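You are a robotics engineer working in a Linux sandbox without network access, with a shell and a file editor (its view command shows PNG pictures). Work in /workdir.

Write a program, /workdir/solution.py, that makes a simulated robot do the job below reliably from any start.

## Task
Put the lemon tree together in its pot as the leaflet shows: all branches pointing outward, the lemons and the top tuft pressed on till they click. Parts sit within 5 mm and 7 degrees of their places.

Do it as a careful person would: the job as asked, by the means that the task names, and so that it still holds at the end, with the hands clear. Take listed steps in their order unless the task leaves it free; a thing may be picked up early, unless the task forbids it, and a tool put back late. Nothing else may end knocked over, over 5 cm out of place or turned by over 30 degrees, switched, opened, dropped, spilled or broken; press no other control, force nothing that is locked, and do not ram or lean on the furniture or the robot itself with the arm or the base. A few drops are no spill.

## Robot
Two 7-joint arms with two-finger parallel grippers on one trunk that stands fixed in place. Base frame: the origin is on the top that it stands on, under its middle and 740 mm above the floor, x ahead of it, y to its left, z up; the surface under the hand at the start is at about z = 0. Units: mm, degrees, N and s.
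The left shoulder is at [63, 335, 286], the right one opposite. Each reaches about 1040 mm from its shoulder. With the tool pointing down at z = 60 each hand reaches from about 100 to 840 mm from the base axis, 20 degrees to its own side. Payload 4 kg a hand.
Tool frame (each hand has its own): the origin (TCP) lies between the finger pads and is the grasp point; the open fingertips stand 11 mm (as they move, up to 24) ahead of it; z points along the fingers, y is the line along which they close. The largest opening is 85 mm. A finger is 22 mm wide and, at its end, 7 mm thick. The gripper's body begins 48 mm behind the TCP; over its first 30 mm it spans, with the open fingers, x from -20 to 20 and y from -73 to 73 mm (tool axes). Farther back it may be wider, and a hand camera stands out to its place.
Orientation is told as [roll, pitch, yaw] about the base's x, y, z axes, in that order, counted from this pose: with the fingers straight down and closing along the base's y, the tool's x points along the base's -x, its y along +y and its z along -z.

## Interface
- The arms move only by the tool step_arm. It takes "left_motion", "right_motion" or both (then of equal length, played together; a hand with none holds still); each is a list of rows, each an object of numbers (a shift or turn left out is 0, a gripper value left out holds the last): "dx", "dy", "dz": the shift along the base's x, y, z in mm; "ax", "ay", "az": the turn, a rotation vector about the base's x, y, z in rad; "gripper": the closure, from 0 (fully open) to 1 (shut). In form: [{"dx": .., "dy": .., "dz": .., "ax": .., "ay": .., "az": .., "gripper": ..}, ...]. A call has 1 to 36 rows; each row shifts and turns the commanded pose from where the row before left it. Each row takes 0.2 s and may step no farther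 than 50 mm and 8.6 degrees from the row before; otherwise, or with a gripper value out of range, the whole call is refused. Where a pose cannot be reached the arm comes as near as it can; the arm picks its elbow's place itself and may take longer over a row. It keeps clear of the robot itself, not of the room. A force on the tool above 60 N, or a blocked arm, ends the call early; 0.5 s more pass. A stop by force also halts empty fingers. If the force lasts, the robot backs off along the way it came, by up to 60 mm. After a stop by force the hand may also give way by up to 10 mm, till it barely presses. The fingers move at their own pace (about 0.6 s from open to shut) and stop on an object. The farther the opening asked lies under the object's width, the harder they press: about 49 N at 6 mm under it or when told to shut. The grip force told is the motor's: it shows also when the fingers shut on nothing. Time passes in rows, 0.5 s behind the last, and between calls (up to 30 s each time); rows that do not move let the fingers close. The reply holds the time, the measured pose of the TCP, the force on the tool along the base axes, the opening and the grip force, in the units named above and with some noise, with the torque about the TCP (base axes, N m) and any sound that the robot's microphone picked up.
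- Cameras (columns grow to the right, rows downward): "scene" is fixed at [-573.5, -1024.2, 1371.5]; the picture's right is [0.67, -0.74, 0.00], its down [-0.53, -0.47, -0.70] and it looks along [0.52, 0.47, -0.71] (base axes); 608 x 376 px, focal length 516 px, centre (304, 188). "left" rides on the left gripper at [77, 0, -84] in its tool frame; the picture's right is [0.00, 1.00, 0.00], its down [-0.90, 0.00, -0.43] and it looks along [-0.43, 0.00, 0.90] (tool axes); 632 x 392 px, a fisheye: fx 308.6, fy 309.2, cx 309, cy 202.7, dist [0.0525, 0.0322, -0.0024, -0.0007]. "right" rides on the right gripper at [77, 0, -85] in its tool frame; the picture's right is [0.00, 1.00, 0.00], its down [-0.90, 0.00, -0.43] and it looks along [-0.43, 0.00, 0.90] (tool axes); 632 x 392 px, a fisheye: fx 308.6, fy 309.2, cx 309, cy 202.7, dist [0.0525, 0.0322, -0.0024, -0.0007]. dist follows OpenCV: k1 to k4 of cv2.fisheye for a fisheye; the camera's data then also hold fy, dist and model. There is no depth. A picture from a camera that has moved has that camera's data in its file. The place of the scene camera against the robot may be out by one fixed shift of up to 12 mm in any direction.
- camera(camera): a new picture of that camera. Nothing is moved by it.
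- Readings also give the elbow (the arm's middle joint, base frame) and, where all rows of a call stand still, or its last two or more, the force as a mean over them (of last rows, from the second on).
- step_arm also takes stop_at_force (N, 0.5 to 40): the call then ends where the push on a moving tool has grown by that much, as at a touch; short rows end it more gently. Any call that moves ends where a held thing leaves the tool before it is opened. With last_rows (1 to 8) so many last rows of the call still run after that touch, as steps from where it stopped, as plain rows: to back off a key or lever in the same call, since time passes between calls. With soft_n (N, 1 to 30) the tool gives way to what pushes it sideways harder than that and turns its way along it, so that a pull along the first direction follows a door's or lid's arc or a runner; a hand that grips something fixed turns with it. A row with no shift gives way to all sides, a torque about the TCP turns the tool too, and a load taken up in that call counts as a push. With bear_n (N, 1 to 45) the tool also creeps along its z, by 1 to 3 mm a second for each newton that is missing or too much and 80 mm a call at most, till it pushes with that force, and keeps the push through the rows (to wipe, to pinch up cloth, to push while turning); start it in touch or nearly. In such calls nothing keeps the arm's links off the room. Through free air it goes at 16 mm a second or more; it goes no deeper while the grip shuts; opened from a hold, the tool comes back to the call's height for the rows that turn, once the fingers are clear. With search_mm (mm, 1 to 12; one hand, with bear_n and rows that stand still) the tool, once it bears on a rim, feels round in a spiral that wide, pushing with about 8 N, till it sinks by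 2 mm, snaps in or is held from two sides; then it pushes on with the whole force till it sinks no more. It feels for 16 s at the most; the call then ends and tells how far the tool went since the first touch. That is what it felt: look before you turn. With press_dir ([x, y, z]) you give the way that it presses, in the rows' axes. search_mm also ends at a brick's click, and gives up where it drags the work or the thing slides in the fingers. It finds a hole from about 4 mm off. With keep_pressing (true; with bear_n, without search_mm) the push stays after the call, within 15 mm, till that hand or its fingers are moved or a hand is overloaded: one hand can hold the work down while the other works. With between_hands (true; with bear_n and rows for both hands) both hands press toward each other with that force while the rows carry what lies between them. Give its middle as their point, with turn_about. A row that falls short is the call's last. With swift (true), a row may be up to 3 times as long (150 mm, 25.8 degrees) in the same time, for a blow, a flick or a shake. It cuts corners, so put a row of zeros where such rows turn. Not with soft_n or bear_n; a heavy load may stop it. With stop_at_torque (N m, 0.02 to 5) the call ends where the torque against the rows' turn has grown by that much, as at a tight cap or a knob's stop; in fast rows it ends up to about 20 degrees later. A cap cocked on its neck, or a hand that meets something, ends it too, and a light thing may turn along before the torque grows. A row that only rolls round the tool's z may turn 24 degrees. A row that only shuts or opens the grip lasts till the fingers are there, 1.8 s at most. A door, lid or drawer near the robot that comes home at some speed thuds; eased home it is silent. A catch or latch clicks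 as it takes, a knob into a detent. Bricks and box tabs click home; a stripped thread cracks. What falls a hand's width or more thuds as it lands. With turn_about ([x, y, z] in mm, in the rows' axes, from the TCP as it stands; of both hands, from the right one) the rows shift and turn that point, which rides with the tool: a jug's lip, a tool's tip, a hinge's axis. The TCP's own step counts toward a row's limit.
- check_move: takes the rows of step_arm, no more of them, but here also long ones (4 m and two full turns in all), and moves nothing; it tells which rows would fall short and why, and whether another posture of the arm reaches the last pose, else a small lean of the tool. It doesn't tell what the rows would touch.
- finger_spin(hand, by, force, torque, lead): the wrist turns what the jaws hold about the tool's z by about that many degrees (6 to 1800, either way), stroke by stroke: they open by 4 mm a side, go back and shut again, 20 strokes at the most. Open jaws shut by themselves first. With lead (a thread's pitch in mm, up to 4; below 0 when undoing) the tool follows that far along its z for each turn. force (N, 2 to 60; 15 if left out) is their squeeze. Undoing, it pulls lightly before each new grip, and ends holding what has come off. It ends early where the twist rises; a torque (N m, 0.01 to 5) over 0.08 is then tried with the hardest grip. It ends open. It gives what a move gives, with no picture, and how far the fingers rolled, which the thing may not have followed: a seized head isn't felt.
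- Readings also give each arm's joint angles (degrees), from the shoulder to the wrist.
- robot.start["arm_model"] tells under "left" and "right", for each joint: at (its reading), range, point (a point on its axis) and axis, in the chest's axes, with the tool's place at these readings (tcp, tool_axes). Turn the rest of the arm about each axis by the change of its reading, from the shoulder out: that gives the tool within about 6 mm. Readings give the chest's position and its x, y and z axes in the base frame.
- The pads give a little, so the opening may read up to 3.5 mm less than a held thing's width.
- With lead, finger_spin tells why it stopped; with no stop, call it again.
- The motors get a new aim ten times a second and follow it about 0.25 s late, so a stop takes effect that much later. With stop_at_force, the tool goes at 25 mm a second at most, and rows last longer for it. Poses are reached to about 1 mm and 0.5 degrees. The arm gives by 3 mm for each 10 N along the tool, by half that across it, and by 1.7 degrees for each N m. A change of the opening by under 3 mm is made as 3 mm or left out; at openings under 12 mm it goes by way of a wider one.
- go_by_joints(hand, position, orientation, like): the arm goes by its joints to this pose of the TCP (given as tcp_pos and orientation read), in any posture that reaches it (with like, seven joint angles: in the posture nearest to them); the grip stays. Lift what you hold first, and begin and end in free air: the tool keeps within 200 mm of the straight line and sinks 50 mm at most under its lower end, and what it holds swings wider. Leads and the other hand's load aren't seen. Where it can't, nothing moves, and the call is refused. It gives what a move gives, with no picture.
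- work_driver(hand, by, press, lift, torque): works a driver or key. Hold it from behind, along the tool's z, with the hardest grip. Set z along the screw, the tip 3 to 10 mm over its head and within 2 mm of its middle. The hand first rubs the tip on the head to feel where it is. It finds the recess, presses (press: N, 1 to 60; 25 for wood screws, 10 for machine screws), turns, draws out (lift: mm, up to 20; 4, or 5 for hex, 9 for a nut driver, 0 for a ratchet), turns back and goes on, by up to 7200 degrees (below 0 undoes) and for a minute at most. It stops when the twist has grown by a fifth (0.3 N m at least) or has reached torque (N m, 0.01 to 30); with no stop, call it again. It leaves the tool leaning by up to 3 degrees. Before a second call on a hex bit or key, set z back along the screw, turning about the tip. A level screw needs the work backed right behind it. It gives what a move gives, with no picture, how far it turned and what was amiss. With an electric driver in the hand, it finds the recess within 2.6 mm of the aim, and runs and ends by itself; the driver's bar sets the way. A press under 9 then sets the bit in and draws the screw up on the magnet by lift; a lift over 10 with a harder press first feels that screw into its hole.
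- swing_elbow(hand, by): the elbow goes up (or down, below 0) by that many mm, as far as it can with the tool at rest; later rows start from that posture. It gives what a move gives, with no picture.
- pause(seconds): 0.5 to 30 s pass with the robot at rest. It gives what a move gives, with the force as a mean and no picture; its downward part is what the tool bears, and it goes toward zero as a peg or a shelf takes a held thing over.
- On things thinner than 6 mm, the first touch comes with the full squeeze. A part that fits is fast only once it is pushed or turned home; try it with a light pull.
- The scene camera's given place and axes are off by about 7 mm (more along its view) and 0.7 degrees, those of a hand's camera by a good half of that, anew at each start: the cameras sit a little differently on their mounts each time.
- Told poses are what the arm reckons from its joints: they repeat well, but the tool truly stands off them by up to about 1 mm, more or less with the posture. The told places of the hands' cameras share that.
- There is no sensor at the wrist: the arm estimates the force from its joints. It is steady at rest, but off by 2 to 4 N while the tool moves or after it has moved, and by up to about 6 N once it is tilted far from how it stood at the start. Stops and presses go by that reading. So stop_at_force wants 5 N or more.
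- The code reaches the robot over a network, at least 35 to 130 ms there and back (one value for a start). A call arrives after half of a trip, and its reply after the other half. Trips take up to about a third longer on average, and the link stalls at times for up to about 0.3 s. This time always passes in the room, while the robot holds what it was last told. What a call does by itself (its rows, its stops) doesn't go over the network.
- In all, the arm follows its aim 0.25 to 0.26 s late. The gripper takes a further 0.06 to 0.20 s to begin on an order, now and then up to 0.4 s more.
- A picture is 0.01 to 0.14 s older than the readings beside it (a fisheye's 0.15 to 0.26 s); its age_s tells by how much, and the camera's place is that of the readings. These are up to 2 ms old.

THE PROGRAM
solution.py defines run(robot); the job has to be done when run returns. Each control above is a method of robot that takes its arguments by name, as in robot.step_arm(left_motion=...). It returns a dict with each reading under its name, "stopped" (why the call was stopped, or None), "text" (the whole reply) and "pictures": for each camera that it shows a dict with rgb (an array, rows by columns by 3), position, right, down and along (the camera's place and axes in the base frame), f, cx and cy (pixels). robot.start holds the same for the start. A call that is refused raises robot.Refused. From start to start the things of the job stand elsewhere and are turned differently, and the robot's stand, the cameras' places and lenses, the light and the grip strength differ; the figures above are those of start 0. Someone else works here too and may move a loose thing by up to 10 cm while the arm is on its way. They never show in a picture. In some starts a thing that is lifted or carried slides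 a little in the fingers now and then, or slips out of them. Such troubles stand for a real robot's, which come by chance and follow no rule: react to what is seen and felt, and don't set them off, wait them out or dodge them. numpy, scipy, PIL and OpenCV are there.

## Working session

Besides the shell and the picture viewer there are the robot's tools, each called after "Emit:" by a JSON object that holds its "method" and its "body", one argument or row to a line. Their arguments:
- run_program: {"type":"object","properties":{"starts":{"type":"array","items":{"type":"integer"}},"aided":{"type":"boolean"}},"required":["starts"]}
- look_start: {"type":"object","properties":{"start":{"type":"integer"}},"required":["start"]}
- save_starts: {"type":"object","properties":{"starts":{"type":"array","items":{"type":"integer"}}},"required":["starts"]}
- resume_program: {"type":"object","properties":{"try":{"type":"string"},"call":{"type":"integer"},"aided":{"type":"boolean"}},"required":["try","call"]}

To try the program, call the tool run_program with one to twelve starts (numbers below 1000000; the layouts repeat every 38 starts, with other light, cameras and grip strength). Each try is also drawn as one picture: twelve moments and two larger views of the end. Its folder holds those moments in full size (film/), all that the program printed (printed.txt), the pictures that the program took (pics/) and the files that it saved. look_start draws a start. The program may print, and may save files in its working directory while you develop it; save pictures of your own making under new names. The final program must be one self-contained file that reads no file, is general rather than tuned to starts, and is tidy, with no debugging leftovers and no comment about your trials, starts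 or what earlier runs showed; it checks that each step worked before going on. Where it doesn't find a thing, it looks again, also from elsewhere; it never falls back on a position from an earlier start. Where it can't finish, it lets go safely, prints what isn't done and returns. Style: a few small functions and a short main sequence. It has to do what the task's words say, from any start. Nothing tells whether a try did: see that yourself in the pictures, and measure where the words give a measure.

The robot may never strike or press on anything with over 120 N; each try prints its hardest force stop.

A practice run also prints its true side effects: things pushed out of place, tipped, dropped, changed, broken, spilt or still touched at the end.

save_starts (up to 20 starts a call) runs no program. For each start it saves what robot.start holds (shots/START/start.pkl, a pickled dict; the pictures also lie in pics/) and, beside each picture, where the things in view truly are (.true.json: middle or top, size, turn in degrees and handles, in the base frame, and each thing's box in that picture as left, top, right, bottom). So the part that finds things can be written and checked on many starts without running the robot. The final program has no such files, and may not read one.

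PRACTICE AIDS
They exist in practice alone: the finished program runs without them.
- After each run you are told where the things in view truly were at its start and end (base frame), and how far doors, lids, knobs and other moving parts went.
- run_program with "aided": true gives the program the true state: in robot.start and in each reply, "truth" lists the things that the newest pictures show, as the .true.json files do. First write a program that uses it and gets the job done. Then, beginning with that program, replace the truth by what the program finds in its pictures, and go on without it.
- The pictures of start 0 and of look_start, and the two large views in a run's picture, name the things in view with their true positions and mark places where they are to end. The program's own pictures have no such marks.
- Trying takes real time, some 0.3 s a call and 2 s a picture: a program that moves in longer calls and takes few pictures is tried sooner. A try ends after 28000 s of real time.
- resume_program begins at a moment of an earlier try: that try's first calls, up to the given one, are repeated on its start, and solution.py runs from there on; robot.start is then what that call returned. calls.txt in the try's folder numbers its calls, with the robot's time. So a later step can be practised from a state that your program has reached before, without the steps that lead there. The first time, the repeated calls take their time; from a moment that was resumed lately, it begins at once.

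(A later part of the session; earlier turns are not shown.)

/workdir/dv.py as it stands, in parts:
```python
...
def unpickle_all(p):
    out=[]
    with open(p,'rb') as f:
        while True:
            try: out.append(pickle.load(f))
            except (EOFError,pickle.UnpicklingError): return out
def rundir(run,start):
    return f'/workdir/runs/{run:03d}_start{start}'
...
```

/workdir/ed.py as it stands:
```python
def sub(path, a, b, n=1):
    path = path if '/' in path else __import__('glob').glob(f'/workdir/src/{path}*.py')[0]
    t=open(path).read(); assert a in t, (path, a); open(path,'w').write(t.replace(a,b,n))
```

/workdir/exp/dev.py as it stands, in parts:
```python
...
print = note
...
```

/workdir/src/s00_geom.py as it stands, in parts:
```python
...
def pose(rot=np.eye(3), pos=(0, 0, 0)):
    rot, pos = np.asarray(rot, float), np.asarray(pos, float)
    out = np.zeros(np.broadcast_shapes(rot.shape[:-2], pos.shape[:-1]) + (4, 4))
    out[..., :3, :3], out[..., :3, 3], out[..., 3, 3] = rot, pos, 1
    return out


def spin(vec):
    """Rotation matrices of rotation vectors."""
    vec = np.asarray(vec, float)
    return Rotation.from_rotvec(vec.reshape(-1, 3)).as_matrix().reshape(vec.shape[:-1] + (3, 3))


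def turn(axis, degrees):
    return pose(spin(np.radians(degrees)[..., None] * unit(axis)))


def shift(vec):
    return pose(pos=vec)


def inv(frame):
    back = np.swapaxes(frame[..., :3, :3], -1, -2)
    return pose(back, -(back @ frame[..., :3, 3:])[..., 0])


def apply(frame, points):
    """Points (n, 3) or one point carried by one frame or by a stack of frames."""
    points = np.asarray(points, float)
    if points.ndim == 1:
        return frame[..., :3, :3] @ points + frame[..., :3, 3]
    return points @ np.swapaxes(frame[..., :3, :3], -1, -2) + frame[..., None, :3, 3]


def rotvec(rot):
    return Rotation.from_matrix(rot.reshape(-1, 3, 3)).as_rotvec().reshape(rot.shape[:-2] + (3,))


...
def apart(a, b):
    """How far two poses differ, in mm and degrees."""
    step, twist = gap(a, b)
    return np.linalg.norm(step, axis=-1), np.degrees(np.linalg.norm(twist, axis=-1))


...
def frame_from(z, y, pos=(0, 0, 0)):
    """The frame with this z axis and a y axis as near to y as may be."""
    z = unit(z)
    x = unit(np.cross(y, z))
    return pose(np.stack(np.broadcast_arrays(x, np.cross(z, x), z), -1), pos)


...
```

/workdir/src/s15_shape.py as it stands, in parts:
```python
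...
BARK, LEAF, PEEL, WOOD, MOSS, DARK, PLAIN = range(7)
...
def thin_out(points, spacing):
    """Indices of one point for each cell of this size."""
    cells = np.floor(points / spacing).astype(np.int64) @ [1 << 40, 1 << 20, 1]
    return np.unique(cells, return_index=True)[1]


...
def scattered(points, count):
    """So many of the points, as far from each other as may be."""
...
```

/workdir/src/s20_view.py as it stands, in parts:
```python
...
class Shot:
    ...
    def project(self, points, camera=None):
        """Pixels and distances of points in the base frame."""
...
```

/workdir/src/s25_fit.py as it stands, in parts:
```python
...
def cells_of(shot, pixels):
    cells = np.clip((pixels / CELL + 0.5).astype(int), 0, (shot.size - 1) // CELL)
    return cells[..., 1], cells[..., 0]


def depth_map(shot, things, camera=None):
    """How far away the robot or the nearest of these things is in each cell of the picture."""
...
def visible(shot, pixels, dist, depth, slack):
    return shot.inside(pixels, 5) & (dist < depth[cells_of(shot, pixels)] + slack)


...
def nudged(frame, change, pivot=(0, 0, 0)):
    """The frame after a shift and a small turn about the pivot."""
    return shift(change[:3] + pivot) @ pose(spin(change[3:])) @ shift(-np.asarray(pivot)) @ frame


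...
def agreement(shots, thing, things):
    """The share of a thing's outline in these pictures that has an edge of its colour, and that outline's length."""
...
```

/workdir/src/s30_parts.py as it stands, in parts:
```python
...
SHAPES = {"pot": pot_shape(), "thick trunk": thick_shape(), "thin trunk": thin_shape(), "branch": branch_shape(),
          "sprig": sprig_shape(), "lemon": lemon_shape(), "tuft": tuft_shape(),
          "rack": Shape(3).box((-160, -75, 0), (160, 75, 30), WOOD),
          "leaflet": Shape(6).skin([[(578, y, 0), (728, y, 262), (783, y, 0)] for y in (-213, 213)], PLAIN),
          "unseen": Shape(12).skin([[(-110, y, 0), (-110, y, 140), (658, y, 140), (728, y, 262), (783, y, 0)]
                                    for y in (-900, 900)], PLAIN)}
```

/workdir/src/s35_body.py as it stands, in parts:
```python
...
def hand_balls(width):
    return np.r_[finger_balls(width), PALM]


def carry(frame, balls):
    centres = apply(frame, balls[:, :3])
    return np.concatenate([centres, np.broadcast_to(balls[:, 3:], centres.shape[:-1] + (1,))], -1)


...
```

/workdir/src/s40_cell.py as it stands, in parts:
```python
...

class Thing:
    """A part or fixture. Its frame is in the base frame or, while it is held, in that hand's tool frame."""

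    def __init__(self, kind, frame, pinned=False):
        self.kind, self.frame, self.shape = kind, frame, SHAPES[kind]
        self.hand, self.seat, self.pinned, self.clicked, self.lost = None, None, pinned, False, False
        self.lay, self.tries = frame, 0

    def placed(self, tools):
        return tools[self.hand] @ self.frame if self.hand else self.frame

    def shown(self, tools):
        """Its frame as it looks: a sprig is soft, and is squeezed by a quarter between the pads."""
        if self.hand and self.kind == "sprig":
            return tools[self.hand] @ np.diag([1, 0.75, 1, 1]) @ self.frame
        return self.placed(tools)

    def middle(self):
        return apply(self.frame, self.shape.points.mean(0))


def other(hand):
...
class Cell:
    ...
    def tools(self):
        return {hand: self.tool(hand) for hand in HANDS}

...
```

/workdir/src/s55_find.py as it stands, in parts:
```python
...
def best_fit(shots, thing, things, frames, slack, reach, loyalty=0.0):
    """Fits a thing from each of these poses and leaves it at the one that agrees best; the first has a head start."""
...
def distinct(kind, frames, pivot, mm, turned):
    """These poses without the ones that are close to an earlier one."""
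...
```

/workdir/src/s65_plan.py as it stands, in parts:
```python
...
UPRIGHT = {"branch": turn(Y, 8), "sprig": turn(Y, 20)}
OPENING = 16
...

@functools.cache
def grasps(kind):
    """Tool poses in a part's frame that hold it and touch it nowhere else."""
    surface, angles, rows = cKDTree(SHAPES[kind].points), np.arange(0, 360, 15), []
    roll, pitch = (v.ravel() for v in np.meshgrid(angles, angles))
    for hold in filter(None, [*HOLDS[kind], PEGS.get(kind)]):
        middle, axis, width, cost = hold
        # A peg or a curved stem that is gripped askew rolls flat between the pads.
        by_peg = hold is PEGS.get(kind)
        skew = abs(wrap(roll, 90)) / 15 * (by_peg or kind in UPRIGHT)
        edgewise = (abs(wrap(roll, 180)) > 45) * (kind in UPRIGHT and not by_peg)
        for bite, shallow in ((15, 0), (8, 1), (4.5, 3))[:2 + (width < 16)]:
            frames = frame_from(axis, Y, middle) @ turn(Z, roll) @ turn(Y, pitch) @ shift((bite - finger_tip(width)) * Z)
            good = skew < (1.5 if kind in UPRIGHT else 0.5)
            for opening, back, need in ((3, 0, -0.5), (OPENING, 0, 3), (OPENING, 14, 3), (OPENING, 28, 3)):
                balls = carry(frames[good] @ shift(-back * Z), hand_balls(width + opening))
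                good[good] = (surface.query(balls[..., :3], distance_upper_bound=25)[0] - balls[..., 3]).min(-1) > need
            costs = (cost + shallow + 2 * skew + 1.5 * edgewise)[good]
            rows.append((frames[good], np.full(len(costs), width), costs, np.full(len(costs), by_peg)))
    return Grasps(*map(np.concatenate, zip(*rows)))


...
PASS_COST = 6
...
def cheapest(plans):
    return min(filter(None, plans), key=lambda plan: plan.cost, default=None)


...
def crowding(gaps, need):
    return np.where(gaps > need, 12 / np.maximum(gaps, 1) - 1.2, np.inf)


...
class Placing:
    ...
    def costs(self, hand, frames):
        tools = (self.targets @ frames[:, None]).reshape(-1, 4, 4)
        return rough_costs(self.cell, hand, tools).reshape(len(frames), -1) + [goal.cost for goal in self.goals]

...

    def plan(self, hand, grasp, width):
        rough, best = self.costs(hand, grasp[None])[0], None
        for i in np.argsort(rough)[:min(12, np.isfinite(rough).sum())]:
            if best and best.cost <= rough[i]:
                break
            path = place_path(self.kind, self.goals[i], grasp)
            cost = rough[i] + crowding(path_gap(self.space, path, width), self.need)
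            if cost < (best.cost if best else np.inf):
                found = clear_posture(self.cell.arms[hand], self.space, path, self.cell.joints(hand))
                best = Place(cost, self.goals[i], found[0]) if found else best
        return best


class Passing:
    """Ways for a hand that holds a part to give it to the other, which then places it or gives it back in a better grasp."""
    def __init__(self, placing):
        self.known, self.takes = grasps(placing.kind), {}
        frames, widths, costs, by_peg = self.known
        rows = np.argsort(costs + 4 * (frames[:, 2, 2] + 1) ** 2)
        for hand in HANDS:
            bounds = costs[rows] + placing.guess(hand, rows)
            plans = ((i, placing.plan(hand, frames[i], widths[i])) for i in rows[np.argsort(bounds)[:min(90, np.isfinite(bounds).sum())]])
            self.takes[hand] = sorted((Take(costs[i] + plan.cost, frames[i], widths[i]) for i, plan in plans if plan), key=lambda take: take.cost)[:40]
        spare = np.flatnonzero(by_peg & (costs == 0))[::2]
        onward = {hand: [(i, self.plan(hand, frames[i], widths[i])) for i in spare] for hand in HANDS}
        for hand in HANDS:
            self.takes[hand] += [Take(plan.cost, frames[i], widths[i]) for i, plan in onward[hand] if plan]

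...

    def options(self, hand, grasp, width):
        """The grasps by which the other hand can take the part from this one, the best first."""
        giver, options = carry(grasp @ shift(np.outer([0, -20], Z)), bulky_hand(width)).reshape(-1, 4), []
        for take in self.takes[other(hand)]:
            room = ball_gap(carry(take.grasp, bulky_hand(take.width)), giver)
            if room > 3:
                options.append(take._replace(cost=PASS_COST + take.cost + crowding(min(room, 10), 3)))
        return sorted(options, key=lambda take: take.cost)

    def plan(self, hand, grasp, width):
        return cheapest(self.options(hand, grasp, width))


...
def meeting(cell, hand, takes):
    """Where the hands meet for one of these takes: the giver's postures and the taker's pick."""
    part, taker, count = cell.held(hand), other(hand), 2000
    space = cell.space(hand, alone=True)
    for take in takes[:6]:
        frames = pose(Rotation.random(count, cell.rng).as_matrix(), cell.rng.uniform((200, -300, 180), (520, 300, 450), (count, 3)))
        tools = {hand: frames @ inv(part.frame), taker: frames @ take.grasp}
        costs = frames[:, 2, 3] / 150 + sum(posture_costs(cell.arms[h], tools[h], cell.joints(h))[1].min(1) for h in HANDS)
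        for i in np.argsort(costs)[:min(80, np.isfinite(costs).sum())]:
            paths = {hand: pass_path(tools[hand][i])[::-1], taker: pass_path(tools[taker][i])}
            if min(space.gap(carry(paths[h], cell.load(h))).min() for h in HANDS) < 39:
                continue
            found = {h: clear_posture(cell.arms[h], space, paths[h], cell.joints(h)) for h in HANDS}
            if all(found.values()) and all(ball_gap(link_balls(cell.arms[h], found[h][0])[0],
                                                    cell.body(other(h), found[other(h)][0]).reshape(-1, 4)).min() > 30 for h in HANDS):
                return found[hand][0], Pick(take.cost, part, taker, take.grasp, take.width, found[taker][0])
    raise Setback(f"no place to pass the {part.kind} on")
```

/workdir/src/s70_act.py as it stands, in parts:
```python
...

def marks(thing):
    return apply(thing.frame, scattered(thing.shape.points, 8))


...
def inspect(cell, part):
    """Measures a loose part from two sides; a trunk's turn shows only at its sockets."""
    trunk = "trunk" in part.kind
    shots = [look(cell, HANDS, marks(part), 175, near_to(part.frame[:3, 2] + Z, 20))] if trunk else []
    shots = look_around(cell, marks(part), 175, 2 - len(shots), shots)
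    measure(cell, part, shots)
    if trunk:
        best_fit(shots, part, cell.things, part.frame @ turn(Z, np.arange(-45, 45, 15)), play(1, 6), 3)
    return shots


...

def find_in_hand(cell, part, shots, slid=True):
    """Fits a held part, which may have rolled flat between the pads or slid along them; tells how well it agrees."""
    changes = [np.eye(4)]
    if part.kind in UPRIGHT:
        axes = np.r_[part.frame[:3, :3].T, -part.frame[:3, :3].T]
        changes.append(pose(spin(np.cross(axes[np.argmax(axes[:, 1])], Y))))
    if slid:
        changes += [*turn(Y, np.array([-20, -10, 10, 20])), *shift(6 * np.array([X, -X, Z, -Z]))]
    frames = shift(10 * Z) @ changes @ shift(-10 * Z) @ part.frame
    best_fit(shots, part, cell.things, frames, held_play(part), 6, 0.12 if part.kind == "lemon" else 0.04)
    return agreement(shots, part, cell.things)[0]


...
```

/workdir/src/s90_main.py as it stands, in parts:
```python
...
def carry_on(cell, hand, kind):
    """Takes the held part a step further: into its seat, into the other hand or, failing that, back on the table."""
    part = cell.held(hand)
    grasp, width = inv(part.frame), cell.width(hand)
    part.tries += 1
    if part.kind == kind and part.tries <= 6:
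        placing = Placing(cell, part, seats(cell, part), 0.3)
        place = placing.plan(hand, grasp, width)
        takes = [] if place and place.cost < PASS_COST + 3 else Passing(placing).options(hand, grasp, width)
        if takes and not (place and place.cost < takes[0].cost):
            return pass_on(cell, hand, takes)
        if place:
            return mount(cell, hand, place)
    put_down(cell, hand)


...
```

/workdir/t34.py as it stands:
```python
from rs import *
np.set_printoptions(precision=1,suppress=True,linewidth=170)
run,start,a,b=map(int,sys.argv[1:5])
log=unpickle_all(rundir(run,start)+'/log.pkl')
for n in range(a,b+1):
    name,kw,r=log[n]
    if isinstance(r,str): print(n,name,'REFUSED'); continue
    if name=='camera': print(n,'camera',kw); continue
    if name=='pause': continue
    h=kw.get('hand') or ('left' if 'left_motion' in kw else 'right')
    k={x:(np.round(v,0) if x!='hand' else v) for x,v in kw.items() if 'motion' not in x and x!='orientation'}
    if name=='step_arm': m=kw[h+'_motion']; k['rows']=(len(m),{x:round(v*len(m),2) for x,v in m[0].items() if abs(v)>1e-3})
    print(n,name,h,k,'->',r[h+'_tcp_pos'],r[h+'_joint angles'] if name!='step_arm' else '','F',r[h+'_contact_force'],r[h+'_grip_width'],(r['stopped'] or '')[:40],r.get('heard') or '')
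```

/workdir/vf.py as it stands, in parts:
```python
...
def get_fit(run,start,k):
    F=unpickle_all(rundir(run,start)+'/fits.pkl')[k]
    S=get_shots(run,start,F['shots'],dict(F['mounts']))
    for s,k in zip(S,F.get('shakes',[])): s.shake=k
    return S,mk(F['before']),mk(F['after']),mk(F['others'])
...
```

View /workdir/v/a.png

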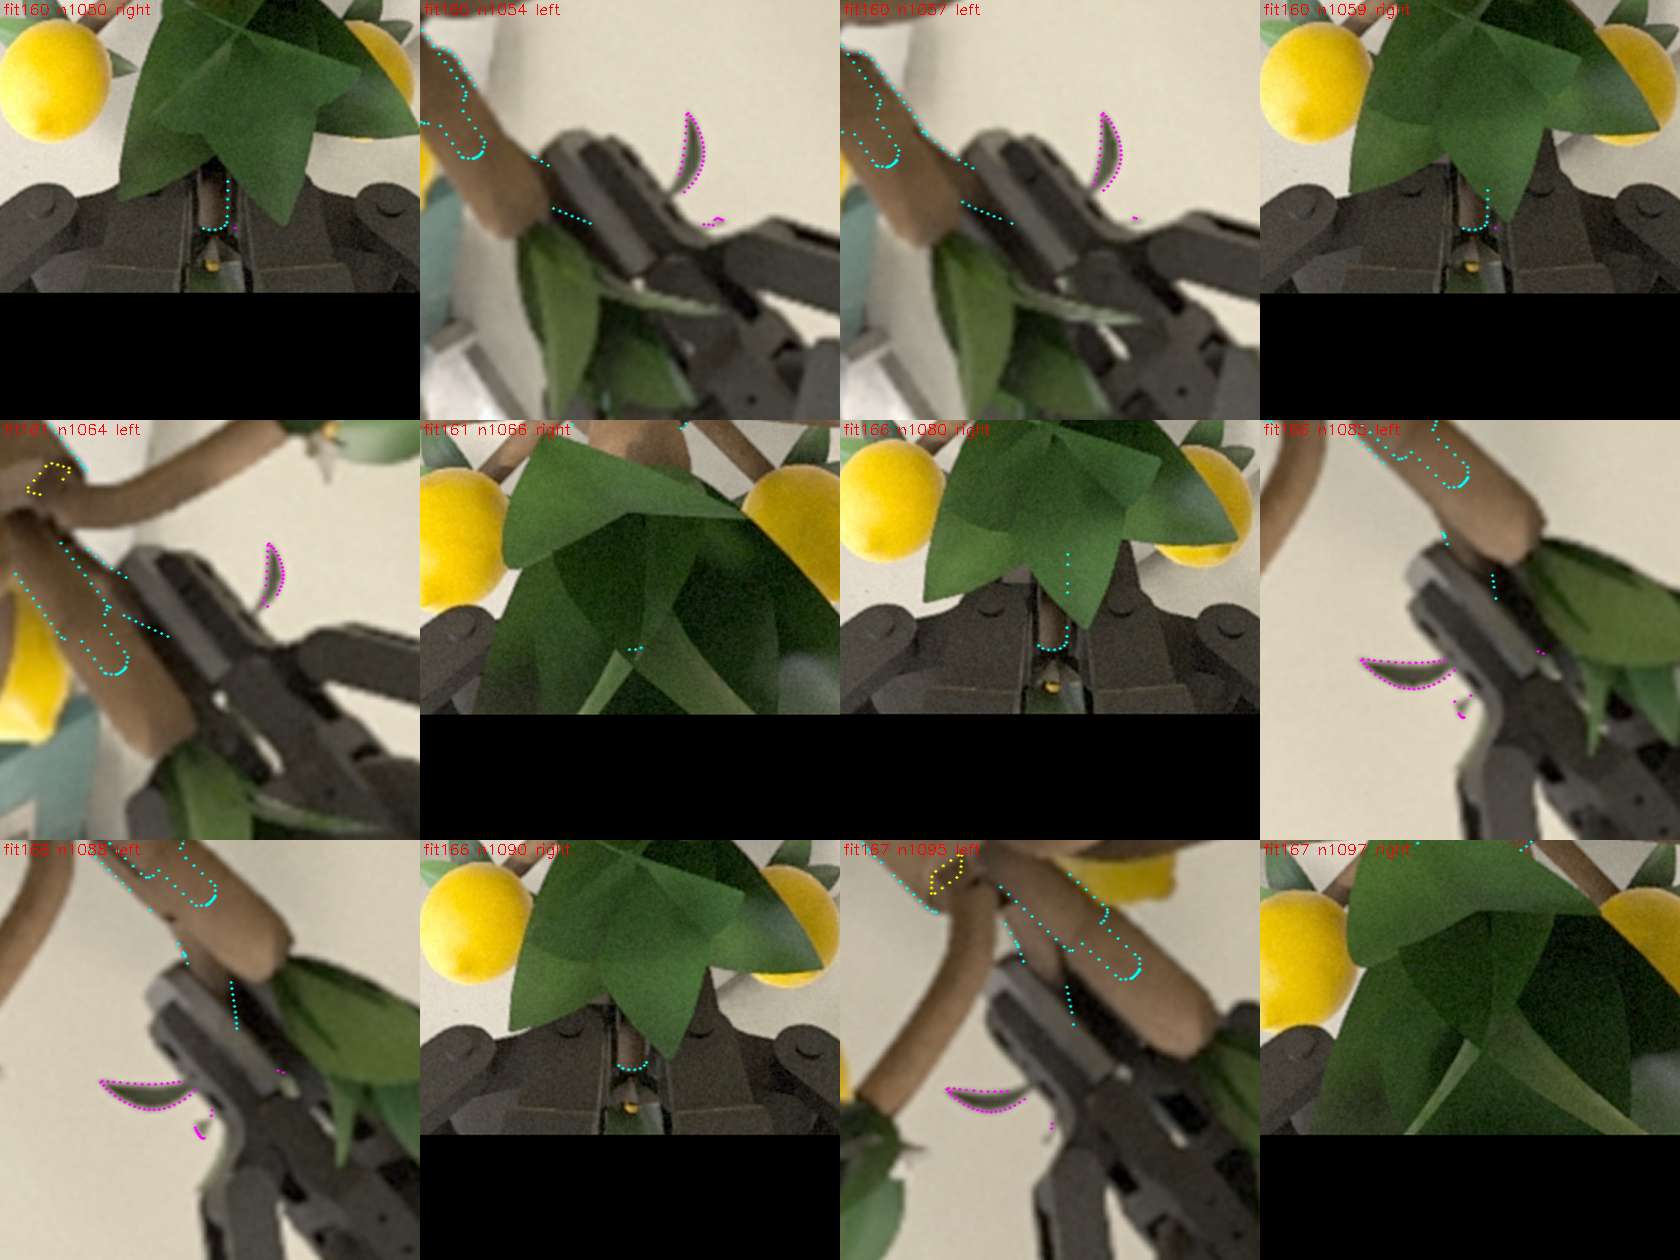

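```bash
cd /workdir && export OMP_NUM_THREADS=1 OPENBLAS_NUM_THREADS=1 && awk -F'[[ ]' '$2>=262 && $2<=352' runs/012_start6/notes.txt | cut -c1-180; for s in 39 43; do grep -B4 -A3 "no clear way" runs/012_start$s/notes.txt | cut -c1-150; done
```

```text
[264 t=452 r=625 c=82]   fit33 follow_tree branch 1.7mm 1.4d ag=0.63/0.84
[264 t=452 r=626 c=82]   fit34 relate branch 0.9mm 1.7d ag=0.58/0.80 thick trunk 0.6mm 0.7d ag=0.83/0.95
[264 t=452 r=626 c=82]  sits True [-0.1 -0.2  0.7] 1.5d truth d=[-1.1  0.9 -2. ] tilt 3/3
[264 t=452 r=626 c=82] == fetch branch
[273 t=470 r=648 c=85]   fit35 measure branch 1.0mm 0.6d ag=0.94/0.79
[273 t=470 r=648 c=85]  inspected branch [468. 344.  25.] truth d=[-1.5 -3.1 -1.2] tilt 9/9
[279 t=482 r=663 c=86]   fit36 measure branch 0.5mm 0.0d ag=0.94/0.79/0.90
[282 t=486 r=670 c=86]  held left cost 0.0 w 11.2->11.2 tool tilt 9 skew 0 grip 37.4
[285 t=490 r=678 c=86]   fit37 in hand 2.2mm 8.5d ag=0.59 0.59
[285 t=490 r=678 c=86] -- mount left cost 0.0 tool tilt 10
[292 t=504 r=711 c=88]   fit38 follow_tree branch 0.9mm 0.4d ag=0.87/0.81
[292 t=504 r=713 c=89]   fit39 in hand 0.9mm 2.7d ag=0.46 0.58/0.28
[292 t=504 r=713 c=89]   fit40 relate branch 1.6mm 1.1d ag=0.60/0.29 thick trunk 0.4mm 0.3d ag=0.96/0.98
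[300 t=514 r=732 c=91]   fit41 relate branch 1.8mm 1.4d ag=0.50/0.40/0.23 thick trunk 0.9mm 0.5d ag=0.99/0.96/0.82
[300 t=514 r=734 c=92]   fit42 in hand 1.7mm 1.0d ag=0.37 0.52/0.38/0.18
[302 t=518 r=740 c=92] Trying again, as the branch does not show between the fingers.
[302 t=518 r=740 c=92] -- mount left cost 0.0 tool tilt 13
[311 t=534 r=772 c=94]   fit43 follow_tree branch 0.3mm 0.4d ag=0.02/0.84
[311 t=534 r=773 c=95]   fit44 in hand 5.1mm 4.0d ag=0.36 0.59/0.13
[311 t=534 r=773 c=95]   fit45 relate branch 0.4mm 1.1d ag=0.60/0.11 thick trunk 0.9mm 0.9d ag=0.88/0.84
[320 t=550 r=811 c=102]   fit46 relate branch 1.0mm 0.6d ag=0.52/0.12/0.14 thick trunk 0.6mm 0.3d ag=0.88/0.78/0.77
[320 t=550 r=813 c=103]   fit47 in hand 1.1mm 0.9d ag=0.26 0.54/0.12/0.15
[322 t=555 r=822 c=103] Trying again, as the branch does not show between the fingers.
[322 t=555 r=822 c=103] -- mount left cost 3.0 tool tilt 19
[328 t=564 r=845 c=107]   fit48 follow_tree branch 0.2mm 0.2d ag=0.04/0.87
[328 t=564 r=846 c=108]   fit49 in hand 1.0mm 1.3d ag=0.33 0.58/0.11
[328 t=564 r=846 c=108]   fit50 relate branch 0.1mm 0.2d ag=0.58/0.11 thick trunk 0.1mm 0.5d ag=0.89/0.89
[333 t=570 r=873 c=120]   NO OBSERVER
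[333 t=570 r=874 c=121]   fit51 relate branch 0.8mm 0.6d ag=0.55/0.09 thick trunk 0.1mm 0.3d ag=0.87/0.87
[333 t=570 r=875 c=122]   fit52 in hand 23.3mm 21.9d ag=0.83 0.80/0.86
[338 t=587 r=904 c=122]   fit53 relate branch 1.7mm 0.3d ag=0.87/0.86/0.84 thick trunk 0.2mm 0.1d ag=0.87/0.83/0.86
[338 t=587 r=905 c=122]  aimed off [ 1.7  0.6 30.4] tilt 0.5 F [ 1.3  1.  -1.5] w 11.7 truth d=[-1.6 -1.  -1.4] tilt 2/2
[342 t=609 r=954 c=122]   SEARCH ['the left tool went since the first touch: [0.8, -0.3, -3.3]']
[346 t=612 r=962 c=122]   fit54 relate branch 0.9mm 0.4d ag=0.79/0.84 thick trunk 0.3mm 0.7d ag=0.47/0.64
[346 t=612 r=962 c=122]  lowered off [ 0.4 -0.3  0.7] tilt 0.7 F [-2.2  2.   6.9] w 11.7 truth d=[-2.4 -1.5 -1.4] tilt 1/1
[582 t=987 r=1417 c=198]   fit93 measure thin trunk 0.7mm 0.7d ag=0.98/1.00/0.98
[585 t=991 r=1419 c=198]  held left cost 6.6 w 12.2->12.4 tool tilt 41 skew 30 grip 48.5
[588 t=996 r=1423 c=198]   fit94 in hand 0.5mm 1.4d ag=0.92 0.92
[588 t=996 r=1423 c=198] -- mount left cost 2.4 tool tilt 60
[589 t=1001 r=1439 c=206] Trying again, as no clear way for the left arm.
[589 t=1001 r=1439 c=206] -- mount left cost 5.4 tool tilt 60
[599 t=1029 r=1474 c=214]   fit95 follow_tree lemon 2.2mm 0.7d ag=0.54/0.72
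[599 t=1029 r=1475 c=215]   fit96 in hand 2.8mm 2.8d ag=0.89 0.88/0.91
[398 t=674 r=1000 c=145]  sits True [-0.2  0.2 -1. ] 0.9d truth d=[ 1.2  1.2 -1.9] tilt 3/4
[398 t=674 r=1000 c=145] == fetch lemon
[410 t=709 r=1039 c=154]   fit62 measure lemon 1.7mm 2.9d ag=0.85/0.95
[410 t=709 r=1039 c=154]  inspected lemon [506.  63.  59.] truth d=[ 1.   0.7 -0.2] tilt 0/0
[412 t=714 r=1045 c=156] Trying again, as no clear way for the left arm.
[412 t=714 r=1045 c=156] == fetch lemon
[420 t=733 r=1076 c=163]   fit63 measure lemon 1.1mm 1.9d ag=0.88/0.58
[420 t=733 r=1076 c=163] Trying again, as the lemon is not where it was.
```

```bash
cd /workdir && export OMP_NUM_THREADS=1 OPENBLAS_NUM_THREADS=1 && python3 vf.py 12 6 36 37 39 52 mm=85; python3 t34.py 12 6 276 286 | cut -c1-200; python3 t40.py 12 6 39 41 4 43 83 8 13 | head -40
```

```text
276 go_by_joints right {'hand': 'right', 'position': array([ 281., -419.,  440.]), 'like': array([-22., -10.,   0.,  91.,   0.,  99., -68.])} -> [280.2, -418.6, 440.2] [-19.8, -10.2, 1.8, 91.1, 0.4, 9
277 go_by_joints left {'hand': 'left', 'position': array([459., 316., 102.]), 'like': array([ -5.,  30.,   0., 110., -12.,  44., 120.])} -> [459.0, 316.6, 101.5] [-4.5, 30.4, 0.4, 109.9, -12.4, 43.7, 
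279 camera {'camera': 'left'}
280 step_arm left {'rows': (2, {'dx': 0.14, 'dy': -0.82, 'dz': -29.54})} -> [459.0, 315.9, 72.3]  F [0.9, 0.2, -0.7] 26.8  
281 step_arm left {'stop_at_force': np.int64(10), 'rows': (6, {'dx': -1.07, 'dy': -4.43, 'dz': -29.47})} -> [458.2, 311.6, 43.4]  F [-0.1, -0.1, -0.3] 26.8  
282 step_arm left {'rows': (1, {'gripper': 1.0})} -> [458.3, 311.5, 43.6]  F [0.0, -0.3, -0.1] 11.2  
283 step_arm left {'stop_at_force': np.int64(25), 'rows': (11, {'dz': 55.0})} -> [458.4, 311.7, 98.9]  F [0.4, 0.3, -2.8] 11.7  
285 camera {'camera': 'left'}
286 go_by_joints left {'hand': 'left', 'position': array([486., 249., 139.]), 'like': array([ 13.,  33.,  12.,  96., -15.,  61., 100.])} -> [485.5, 248.5, 139.6] [11.7, 32.8, 9.2, 95.9, -13.5, 60.6, 9
start 6
   left long branch 282 - 347 w 11.2..11.7 [(283, 'step', array([ 8., -0., 22.]), 3)]
   left imitation lemon 428 - 463 w 43.1..43.1 [(451, 'step', array([ 0., -1., -3.]), 1)]
   left blossom sprig 992 - 1082 w 6.8..5.9 [(993, 'step', array([ 0., -2., 11.]), 3), (1081, 'step', array([ 1., -0., -3.]), 2)]
   left blossom sprig 1150 - 1238 w 7.3..6.4 [(1151, 'step', array([ 0.,  0., 10.]), 3), (1237, 'step', array([ 0.,  1., -4.]), 2)]
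start 39
start 41
start 4
start 43
start 83
start 8
   right blossom sprig 817 - 831 w 6.8..7.6 [(818, 'step', array([-43.,  36.,   3.]), 2)]
   left blossom sprig 831 - 867 w 10.4..7.9 []
start 13
   right blossom sprig 825 - 845 w 6.4..7.5 []
   left blossom sprig 845 - 882 w 10.4..7.5 []
```

View /workdir/v/a.png

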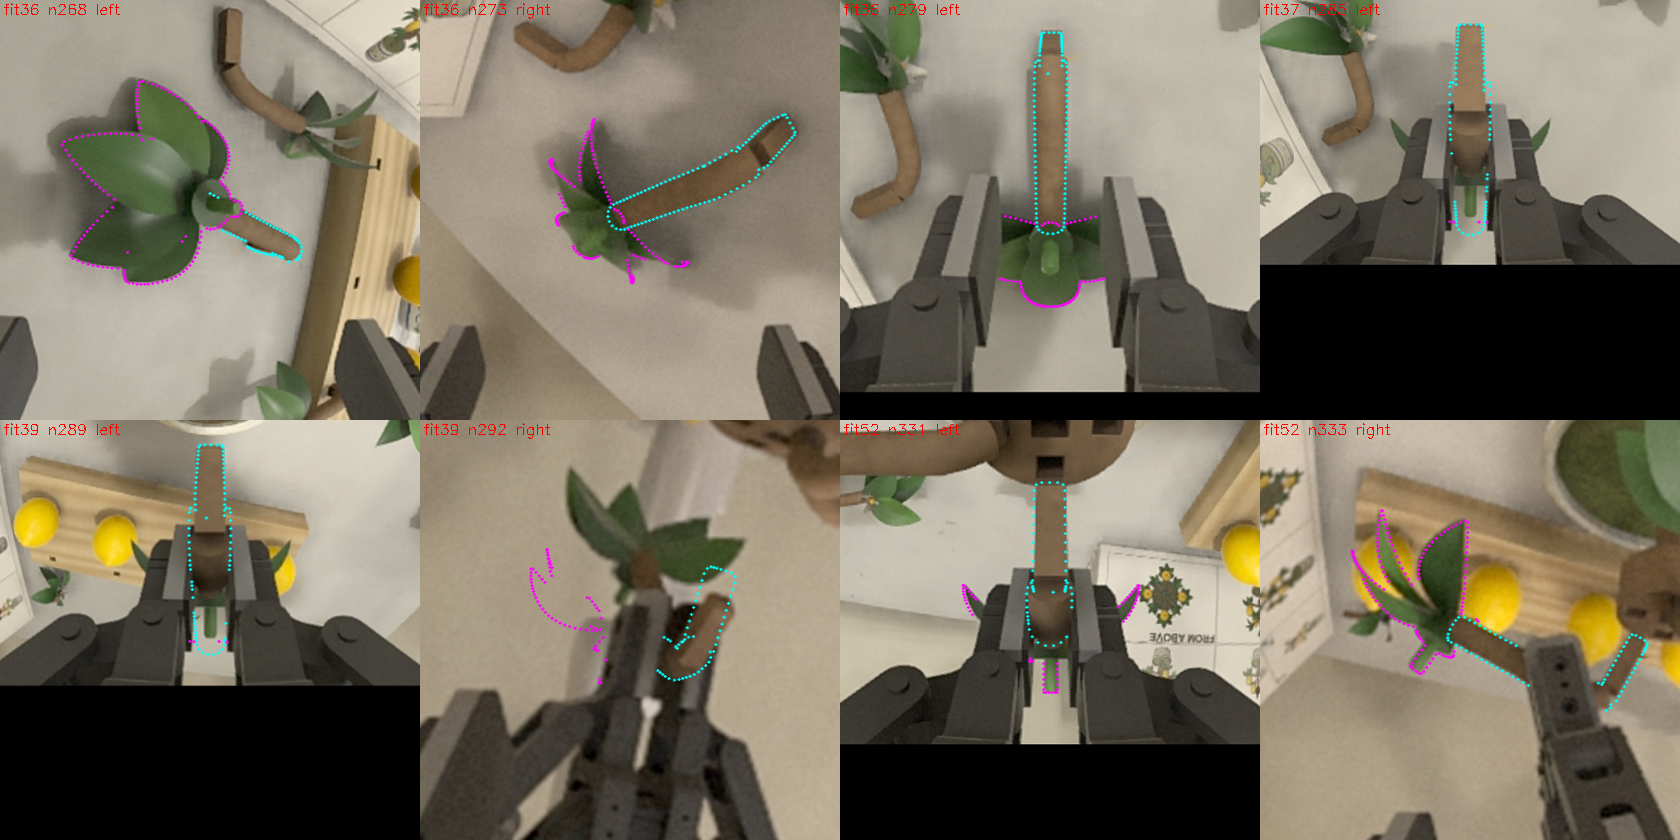

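```bash
cd /workdir && export OMP_NUM_THREADS=1 OPENBLAS_NUM_THREADS=1 && cat t40.py; cat > t48.py <<'E'
from vf import *
np.set_printoptions(precision=1,suppress=True,linewidth=170)
F=unpickle_all(rundir(12,6)+'/fits.pkl')
for a,b in ((37,53),(164,165)):
    A=F[a]['before'][0][1]; B=F[b]['after'][0][1]; D=B@inv(A)
    print(np.degrees(rotvec(D[:3,:3])),[ (z,apply(D,np.array([0,0,z]))-[0,0,z]) for z in (0,9,20)], inv(A)[:3,3])
log=unpickle_all(rundir(12,6)+'/log.pkl')
for n in (282,283,284,992,993,994,1150,1151): print(n,log[n][0],[l for l in log[n][2]['text'].split('\n') if not l.startswith(('right','chest','left_joint','left_elbow','left joints','left_orient'))])
E
python3 t48.py; for s in 0 2 6 9 11 13; do python3 t40.py 11 $s; done | cut -c1-200
```

```text
"""in-hand drift by the truth: centre in the tool frame along each hold"""
from dv import *
from s40_cell import *
import sys
np.set_printoptions(precision=0,suppress=True,linewidth=200)
NAME={'long branch':'branch','blossom sprig':'sprig','imitation lemon':'lemon','leaf tuft':'tuft'}
run=int(sys.argv[1])
for start in map(int,sys.argv[2:]):
    log=unpickle_all(rundir(run,start)+'/log.pkl'); print('start',start); holds={h:[] for h in HANDS}
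    def flush(h):
        H=holds[h]; holds[h]=[]
        if len(H)<3: return
        C=np.array([x[1] for x in H]); d=np.linalg.norm(np.diff(C,axis=0),axis=1); W=np.array([x[2] for x in H])
        J=[(H[i+1][0],log[H[i+1][0]][0][:4],(C[i+1]-C[i]),H[i+1][4]) for i in np.flatnonzero(d>2.6)]
        if J or np.ptp(W)>1.2: print('  ',h,H[0][3],H[0][0],'-',H[-1][0],'w %.1f..%.1f'%(W[0],W[-1]),J[:4])
    for n,(name,kw,r) in enumerate(log):
        if isinstance(r,str) or 'left_tcp_pos' not in r: continue
        for h in HANDS:
            if r[h+'_grasp_force']<15: flush(h); continue
            T=pose(Rotation.from_euler('xyz',r[h+'_orientation'],degrees=True).as_matrix()@DOWN,r[h+'_tcp_pos'])
            L=[(np.linalg.norm(apply(inv(T),np.array(t['centre'],float))-[0,0,10]),t) for t in r.get('truth') or [] if 'pot' not in t['name'] and 'board' not in t['name'] and (not holds[h] or t['name']==holds[h][0][3])]
            if L and min(x[0] for x in L)<75:
                t=min(L,key=lambda x:x[0])[1]; holds[h].append((n,apply(inv(T),np.array(t['centre'],float)),r[h+'_grip_width'],t['name'],round(float(np.linalg.norm(r[h+'_contact_force'])))))
[ 0.2 41.4  0. ] [(0, array([-11.7,   0.4,   3.7])), (9, array([-5.8,  0.3,  1.5])), (20, array([ 1.5,  0.3, -1.2]))] [24.  -0.3 44.9]
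[-10.8   0.3   0.5] [(0, array([ 0.1, -3.8,  2.9])), (9, array([ 0.1, -2.1,  2.7])), (20, array([ 0.2, -0.1,  2.6]))] [ 5.3 20.4 10.7]
282 step_arm ['t: 486.5', 'left_tcp_pos: [458.3, 311.5, 43.6]', 'left_contact_force: [0.0, -0.3, -0.1]', 'left_mean force: [-0.03, -0.33, -0.23]', 'left_moment: [0.17, -0.07, -0.1]', 'left_grip_width: 11.2', 'left_grasp_force: 37.4']
283 step_arm ['t: 489.3', 'left_tcp_pos: [458.4, 311.7, 98.9]', 'left_contact_force: [0.4, 0.3, -2.8]', 'left_moment: [0.02, 0.2, -0.28]', 'left_grip_width: 11.7', 'left_grasp_force: 37.8']
284 pause ['t: 490.4', 'left_tcp_pos: [458.1, 311.7, 98.5]', 'left_contact_force: [0.5, 0.4, -2.8]', 'left_mean force: [0.55, 0.34, -2.74]', 'left_moment: [0.02, 0.2, -0.29]', 'left_grip_width: 11.7', 'left_grasp_force: 37.5']
992 step_arm ['t: 1683.5', 'left_tcp_pos: [549.3, 329.3, 28.0]', 'left_contact_force: [0.7, -1.0, -0.1]', 'left_mean force: [0.49, -0.86, -0.66]', 'left_moment: [0.24, 0.08, -0.1]', 'left_grip_width: 6.8', 'left_grasp_force: 36.9']
993 step_arm ['t: 1686.2', 'left_tcp_pos: [548.9, 329.4, 83.1]', 'left_contact_force: [0.1, 1.3, -3.1]', 'left_moment: [-0.25, 0.1, -0.44]', 'left_grip_width: 5.9', 'left_grasp_force: 36.6']
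994 pause ['t: 1687.3', 'left_tcp_pos: [548.9, 329.0, 82.3]', 'left_contact_force: [0.0, 1.4, -3.2]', 'left_mean force: [0.0, 1.29, -3.15]', 'left_moment: [-0.26, 0.09, -0.44]', 'left_grip_width: 5.9', 'left_grasp_force: 36.1']
1150 step_arm ['t: 1941.3', 'left_tcp_pos: [374.5, 388.6, 27.4]', 'left_contact_force: [0.8, 2.9, 1.0]', 'left_mean force: [0.46, 2.6, 0.29]', 'left_moment: [-0.41, 0.16, 0.11]', 'left_grip_width: 7.3', 'left_grasp_force: 37.6']
1151 step_arm ['t: 1944.4', 'left_tcp_pos: [374.4, 388.5, 82.8]', 'left_contact_force: [1.0, 1.0, -2.7]', 'left_moment: [-0.29, 0.27, -0.37]', 'left_grip_width: 5.9', 'left_grasp_force: 36.8']
start 0
start 2
   right blossom sprig 143 - 150 w 6.9..5.9 [(144, 'step', array([0., 1., 5.]), 2)]
start 6
start 9
   right imitation lemon 421 - 479 w 43.5..43.5 [(477, 'step', array([ 1.,  0., -3.]), 34)]
start 11
start 13
   right blossom sprig 887 - 910 w 6.4..7.5 []
   left blossom sprig 910 - 954 w 10.7..7.5 []
```

```bash
cd /workdir && export OMP_NUM_THREADS=1 OPENBLAS_NUM_THREADS=1 && cat > t49.py <<'E'
import glob,re,sys,collections,numpy as np
R=collections.defaultdict(list)
for d in sorted(glob.glob(f'runs/{int(sys.argv[1]):03d}_*')):
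    L=open(d+'/notes.txt').read().split('\n')
    for i,l in enumerate(L):
        m=re.search(r'held \w+ cost \S+ w (\S+)->',l)
        if m:
            n=re.search(r'in hand (\S+)mm (\S+)d ag=(\S+) (\S+)',L[i+1])
            if n and '/' not in n[4]: R[m[1]].append((float(n[3]),float(n[2])))
for k,v in R.items(): print(k,len(v),' '.join(f'{a:.2f}/{b:.0f}' for a,b in sorted(v)))
E
python3 t49.py 12
```

```text
47.5 7 0.86/1 0.89/0 0.90/1 0.91/1 0.94/0 0.96/2 0.99/1
11.2 32 0.59/8 0.67/0 0.75/1 0.75/2 0.79/1 0.79/1 0.79/1 0.80/1 0.81/1 0.81/1 0.81/2 0.83/0 0.83/1 0.83/2 0.85/0 0.88/0 0.88/0 0.89/0 0.89/0 0.89/2 0.90/0 0.90/0 0.91/0 0.91/0 0.91/2 0.92/0 0.92/2 0.93/0 0.93/1 0.93/2 0.94/0 0.97/1
44.6 32 0.67/0 0.70/0 0.76/0 0.79/0 0.80/0 0.80/0 0.82/0 0.84/0 0.85/0 0.86/0 0.88/0 0.88/0 0.88/0 0.89/0 0.89/0 0.89/0 0.90/0 0.90/0 0.90/0 0.91/0 0.91/0 0.92/0 0.93/0 0.93/0 0.93/0 0.94/0 0.94/0 0.95/0 0.95/0 0.96/0 0.97/0 0.98/0
12.2 5 0.91/2 0.92/1 0.98/1 0.98/1 0.98/1
15.8 8 0.38/1 0.50/2 0.58/2 0.65/1 0.77/1 0.98/0 0.99/0 1.00/2
9.5 26 0.78/1 0.82/1 0.91/1 0.92/0 0.92/0 0.92/1 0.92/1 0.92/2 0.92/2 0.95/1 0.95/2 0.96/1 0.96/2 0.97/0 0.97/0 0.97/1 0.98/0 0.98/0 0.98/1 0.98/2 0.98/4 1.00/0 1.00/0 1.00/1 1.00/1 1.00/2
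7.8 8 0.54/2 0.55/1 0.58/0 0.78/9 0.86/3 0.92/10 0.95/1 0.95/2
21.0 1 0.84/1
41.6 3 0.91/0 0.96/0 1.00/0
```

```bash
cd /workdir && cat ed.py && cp -r src tmp/src_012 && cat > tmp/p1.py <<'E'
from ed import *
sub('s40','''        self.lay, self.tries = frame, 0
''','''        self.lay, self.tries, self.takes = frame, 0, []
''')
sub('s40','''    def shown(self, tools):
        """Its frame as it looks: a sprig is soft, and is squeezed by a quarter between the pads."""
        if self.hand and self.kind == "sprig":
            return tools[self.hand] @ np.diag([1, 0.75, 1, 1]) @ self.frame
        return self.placed(tools)

    def middle(self):''','''    def shown(self, tools):
        """Its frame in the base frame, with what a grip does to its form."""
        return tools[self.hand] @ squeeze(self.kind) @ self.frame if self.hand else self.frame

    def foot(self):
        """The frame of the end that goes into its seat, likewise."""
        frame = squeeze(self.kind) @ self.frame if self.hand else self.frame
        return frame_from(frame[:3, 2], frame[:3, 1], frame[:3, 3])

    def middle(self):''')
sub('s40','''class Thing:
''','''def squeeze(kind):
    """What the pads do to a part, in the tool frame: a sprig is soft and gives by a quarter."""
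    return np.diag([1, 0.75 if kind == "sprig" else 1, 1, 1])


class Thing:
''')
sub('s65','''@functools.cache
def grasps(kind):''','''def finger_room(surface, tools, width):
    """For each tool pose, the least gap between the hand at this opening and a surface."""
    balls = carry(tools, hand_balls(width))
    return (surface.query(balls[..., :3], distance_upper_bound=25)[0] - balls[..., 3]).min(-1)


@functools.cache
def grasps(kind):''')
sub('s65','''                balls = carry(frames[good] @ shift(-back * Z), hand_balls(width + opening))
                good[good] = (surface.query(balls[..., :3], distance_upper_bound=25)[0] - balls[..., 3]).min(-1) > need
''','''                good[good] = finger_room(surface, frames[good] @ shift(-back * Z), width + opening) > need
''')
sub('s65','''        self.known, self.takes = grasps(placing.kind), {}
''','''        self.kind, self.known, self.takes = placing.kind, grasps(placing.kind), {}
''')
sub('s65','''    def options(self, hand, grasp, width):
        """The grasps by which the other hand can take the part from this one, the best first."""
''','''    def options(self, hand, grasp, width, tried=()):
        """Yields the grasps by which the other hand can take the part from this one, the best first."""
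''')
sub('s65','''                options.append(take._replace(cost=PASS_COST + take.cost + crowding(min(room, 10), 3)))
        return sorted(options, key=lambda take: take.cost)

    def plan(self, hand, grasp, width):
        return cheapest(self.options(hand, grasp, width))
''','''                again = 3 * sum(sum(apart(take.grasp, earlier)) < 25 for earlier in tried)
                options.append(take._replace(cost=PASS_COST + take.cost + again + crowding(min(room, 10), 3)))
        surface = cKDTree(apply(grasp @ squeeze(self.kind) @ inv(grasp), SHAPES[self.kind].points), balanced_tree=False)
        for take in sorted(options, key=lambda take: take.cost):
            if finger_room(surface, take.grasp @ shift(np.outer([0, -14, -28], Z)), take.width + OPENING).min() > 2.5:
                yield take

    def plan(self, hand, grasp, width):
        return next(self.options(hand, grasp, width), None)
''')
sub('s65','''    for take in takes[:6]:
''','''    for take in takes:
''')
sub('s65','''    def plan(self, hand, grasp, width):
        rough, best = self.costs(hand, grasp[None])[0], None
''','''    def plan(self, hand, grasp, width):
        # A sprig that is squeezed edgewise has its peg bent askew.
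        if self.kind == "sprig" and self.goals[0].owner and abs(grasp[1, 1]) < 0.9:
            return None
        rough, best = self.costs(hand, grasp[None])[0], None
''')
sub('s90','''        takes = [] if place and place.cost < PASS_COST + 3 else Passing(placing).options(hand, grasp, width)
''','''        direct = place and place.cost < PASS_COST + 3
        takes = [] if direct else list(itertools.islice(Passing(placing).options(hand, grasp, width, part.takes), 6))
''')
sub('s70','''    return apply(thing.frame, scattered(thing.shape.points, 8))
''','''    return apply(thing.placed(cell.tools()), scattered(thing.shape.points, 8))
''')
sub('s70','def marks(thing):','def marks(cell, thing):')
import re,glob
for f in glob.glob('src/s[789]*.py'):
    s=open(f).read(); open(f,'w').write(s.replace('marks(part)','marks(cell, part)'))
sub('s70','''def find_in_hand(cell, part, shots, slid=True):
    """Fits a held part, which may have rolled flat between the pads or slid along them; tells how well it agrees."""
    changes = [np.eye(4)]
    if part.kind in UPRIGHT:
        axes = np.r_[part.frame[:3, :3].T, -part.frame[:3, :3].T]
        changes.append(pose(spin(np.cross(axes[np.argmax(axes[:, 1])], Y))))
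    if slid:
        changes += [*turn(Y, np.array([-20, -10, 10, 20])), *shift(6 * np.array([X, -X, Z, -Z]))]
    frames = shift(10 * Z) @ changes @ shift(-10 * Z) @ part.frame
    best_fit(''','''def slides(cell, part, shots):
    """Of all the poses to which a held part may have swung or slid between the pads, the few that best have its colours."""
    angles, x, z = (v.ravel() for v in np.meshgrid(np.arange(-100, 101, 5), np.arange(-12, 13, 4), np.arange(-12, 17, 4)))
    frames = shift(np.c_[x, 0 * x, z + 14]) @ turn(Y, angles) @ shift(-14 * Z) @ part.frame
    rows, scores = thin_out(part.shape.points, 5), 0
    rows = rows[part.shape.colours[rows] < DARK]
    for shot in shots[-3:]:
        pixels, dist = shot.project(apply(shot.tools[part.hand] @ squeeze(part.kind) @ frames, part.shape.points[rows]))
        seen = visible(shot, pixels, dist, depth_map(shot, set(cell.things) - {part}), 3)
        scores += ((shot.cell_maps[(part.shape.colours[rows], *cells_of(shot, pixels))] - 0.5) * seen).sum(1)
    return distinct(part.kind, frames[np.argsort(-scores)[:200]], part.shape.points.mean(0), 6, 0.2)[:6]


def find_in_hand(cell, part, shots, slid=True):
    """Fits a held part, which may have rolled flat between the pads or slid along them; tells how well it agrees."""
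    frames = [part.frame]
    if part.kind in UPRIGHT:
        axes = np.r_[part.frame[:3, :3].T, -part.frame[:3, :3].T]
        frames.append(nudged(part.frame, np.r_[0, 0, 0, np.cross(axes[np.argmax(axes[:, 1])], Y)], 10 * Z))
    if slid:
        frames += list(slides(cell, part, shots))
    best_fit(''')
E
PYTHONPATH=. python3 tmp/p1.py && cat > t50.py <<'E'
"""recovery of find_in_hand from random slides: t50.py RUN START.."""
from vf import *
import s70_act as A, sys, time
class C: pass
run=int(sys.argv[1]); rng=np.random.default_rng(0); res=collections.defaultdict(list)
for start in map(int,sys.argv[2:]):
    F=unpickle_all(rundir(run,start)+'/fits.pkl')
    for k,f in enumerate(F):
        if f['caller']!='hand' or len(f['shots'])<2 or rng.random()<.4: continue
        S,b,a,o=get_fit(run,start,k); p=a[0]; c=C(); c.things=o+a; T=p.frame; g0=agreement(S,p,c.things)[0]
        if g0<.7: continue
        for mode in ('none','slide'):
            ang,dx,dz=(0,0,0) if mode=='none' else (rng.uniform(-70,70)*(p.kind!='lemon'),*rng.uniform(-8,8,2))
            p.frame=inv(shift([dx,0,dz+14])@turn(Y,np.array(ang))@shift(-14*Z))@T; t=time.time()
            g=A.find_in_hand(c,p,S); m=p.shape.points.mean(0); e=np.linalg.norm(apply(p.frame,m)-apply(T,m)); d=apart(p.frame,T)[1] if p.kind in('branch','sprig') else np.degrees(np.arccos(min(1,p.frame[:3,2]@T[:3,2])))
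            ok=e<2.5 and d<4.5; res[p.kind,mode].append(ok)
            if not ok: print(start,k,p.kind,mode,f'{ang:.0f} {dx:.0f} {dz:.0f} -> {e:.1f}mm {d:.0f}d ag {g:.2f} vs {g0:.2f} t={time.time()-t:.1f}')
print({k:f'{sum(v)}/{len(v)}' for k,v in sorted(res.items())})
E
export OMP_NUM_THREADS=1 OPENBLAS_NUM_THREADS=1; (time python3 t50.py 12 6 8 13 > tmp/a.txt) 2>&1 | grep real & python3 t50.py 12 39 41 4 43 83 > tmp/b.txt; wait; cat tmp/a.txt tmp/b.txt
```

```text
def sub(path, a, b, n=1):
    path = path if '/' in path else __import__('glob').glob(f'/workdir/src/{path}*.py')[0]
    t=open(path).read(); assert a in t, (path, a); open(path,'w').write(t.replace(a,b,n))
real	1m53.776s
6 132 sprig slide -25 2 -3 -> 4.0mm 4d ag 0.88 vs 0.97 t=0.9
8 153 sprig slide 53 0 -2 -> 57.3mm 62d ag 0.61 vs 0.80 t=0.8
8 154 sprig slide -26 -5 6 -> 3.2mm 1d ag 0.91 vs 0.95 t=0.8
8 174 sprig slide 3 -7 8 -> 4.8mm 6d ag 0.68 vs 0.88 t=0.9
13 126 sprig slide -25 3 -1 -> 20.3mm 30d ag 0.62 vs 0.76 t=0.9
{('branch', 'none'): '10/10', ('branch', 'slide'): '10/10', ('lemon', 'none'): '9/9', ('lemon', 'slide'): '9/9', ('sprig', 'none'): '34/34', ('sprig', 'slide'): '29/34', ('thick trunk', 'none'): '3/3', ('thick trunk', 'slide'): '3/3', ('tuft', 'none'): '2/2', ('tuft', 'slide'): '2/2'}
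43 56 lemon slide 0 7 7 -> 2.2mm 20d ag 0.67 vs 0.91 t=0.7
{('branch', 'none'): '16/16', ('branch', 'slide'): '16/16', ('lemon', 'none'): '9/9', ('lemon', 'slide'): '8/9', ('sprig', 'none'): '22/22', ('sprig', 'slide'): '22/22', ('thick trunk', 'none'): '4/4', ('thick trunk', 'slide'): '4/4', ('thin trunk', 'none'): '4/4', ('thin trunk', 'slide'): '4/4', ('tuft', 'none'): '4/4', ('tuft', 'slide'): '4/4'}
```

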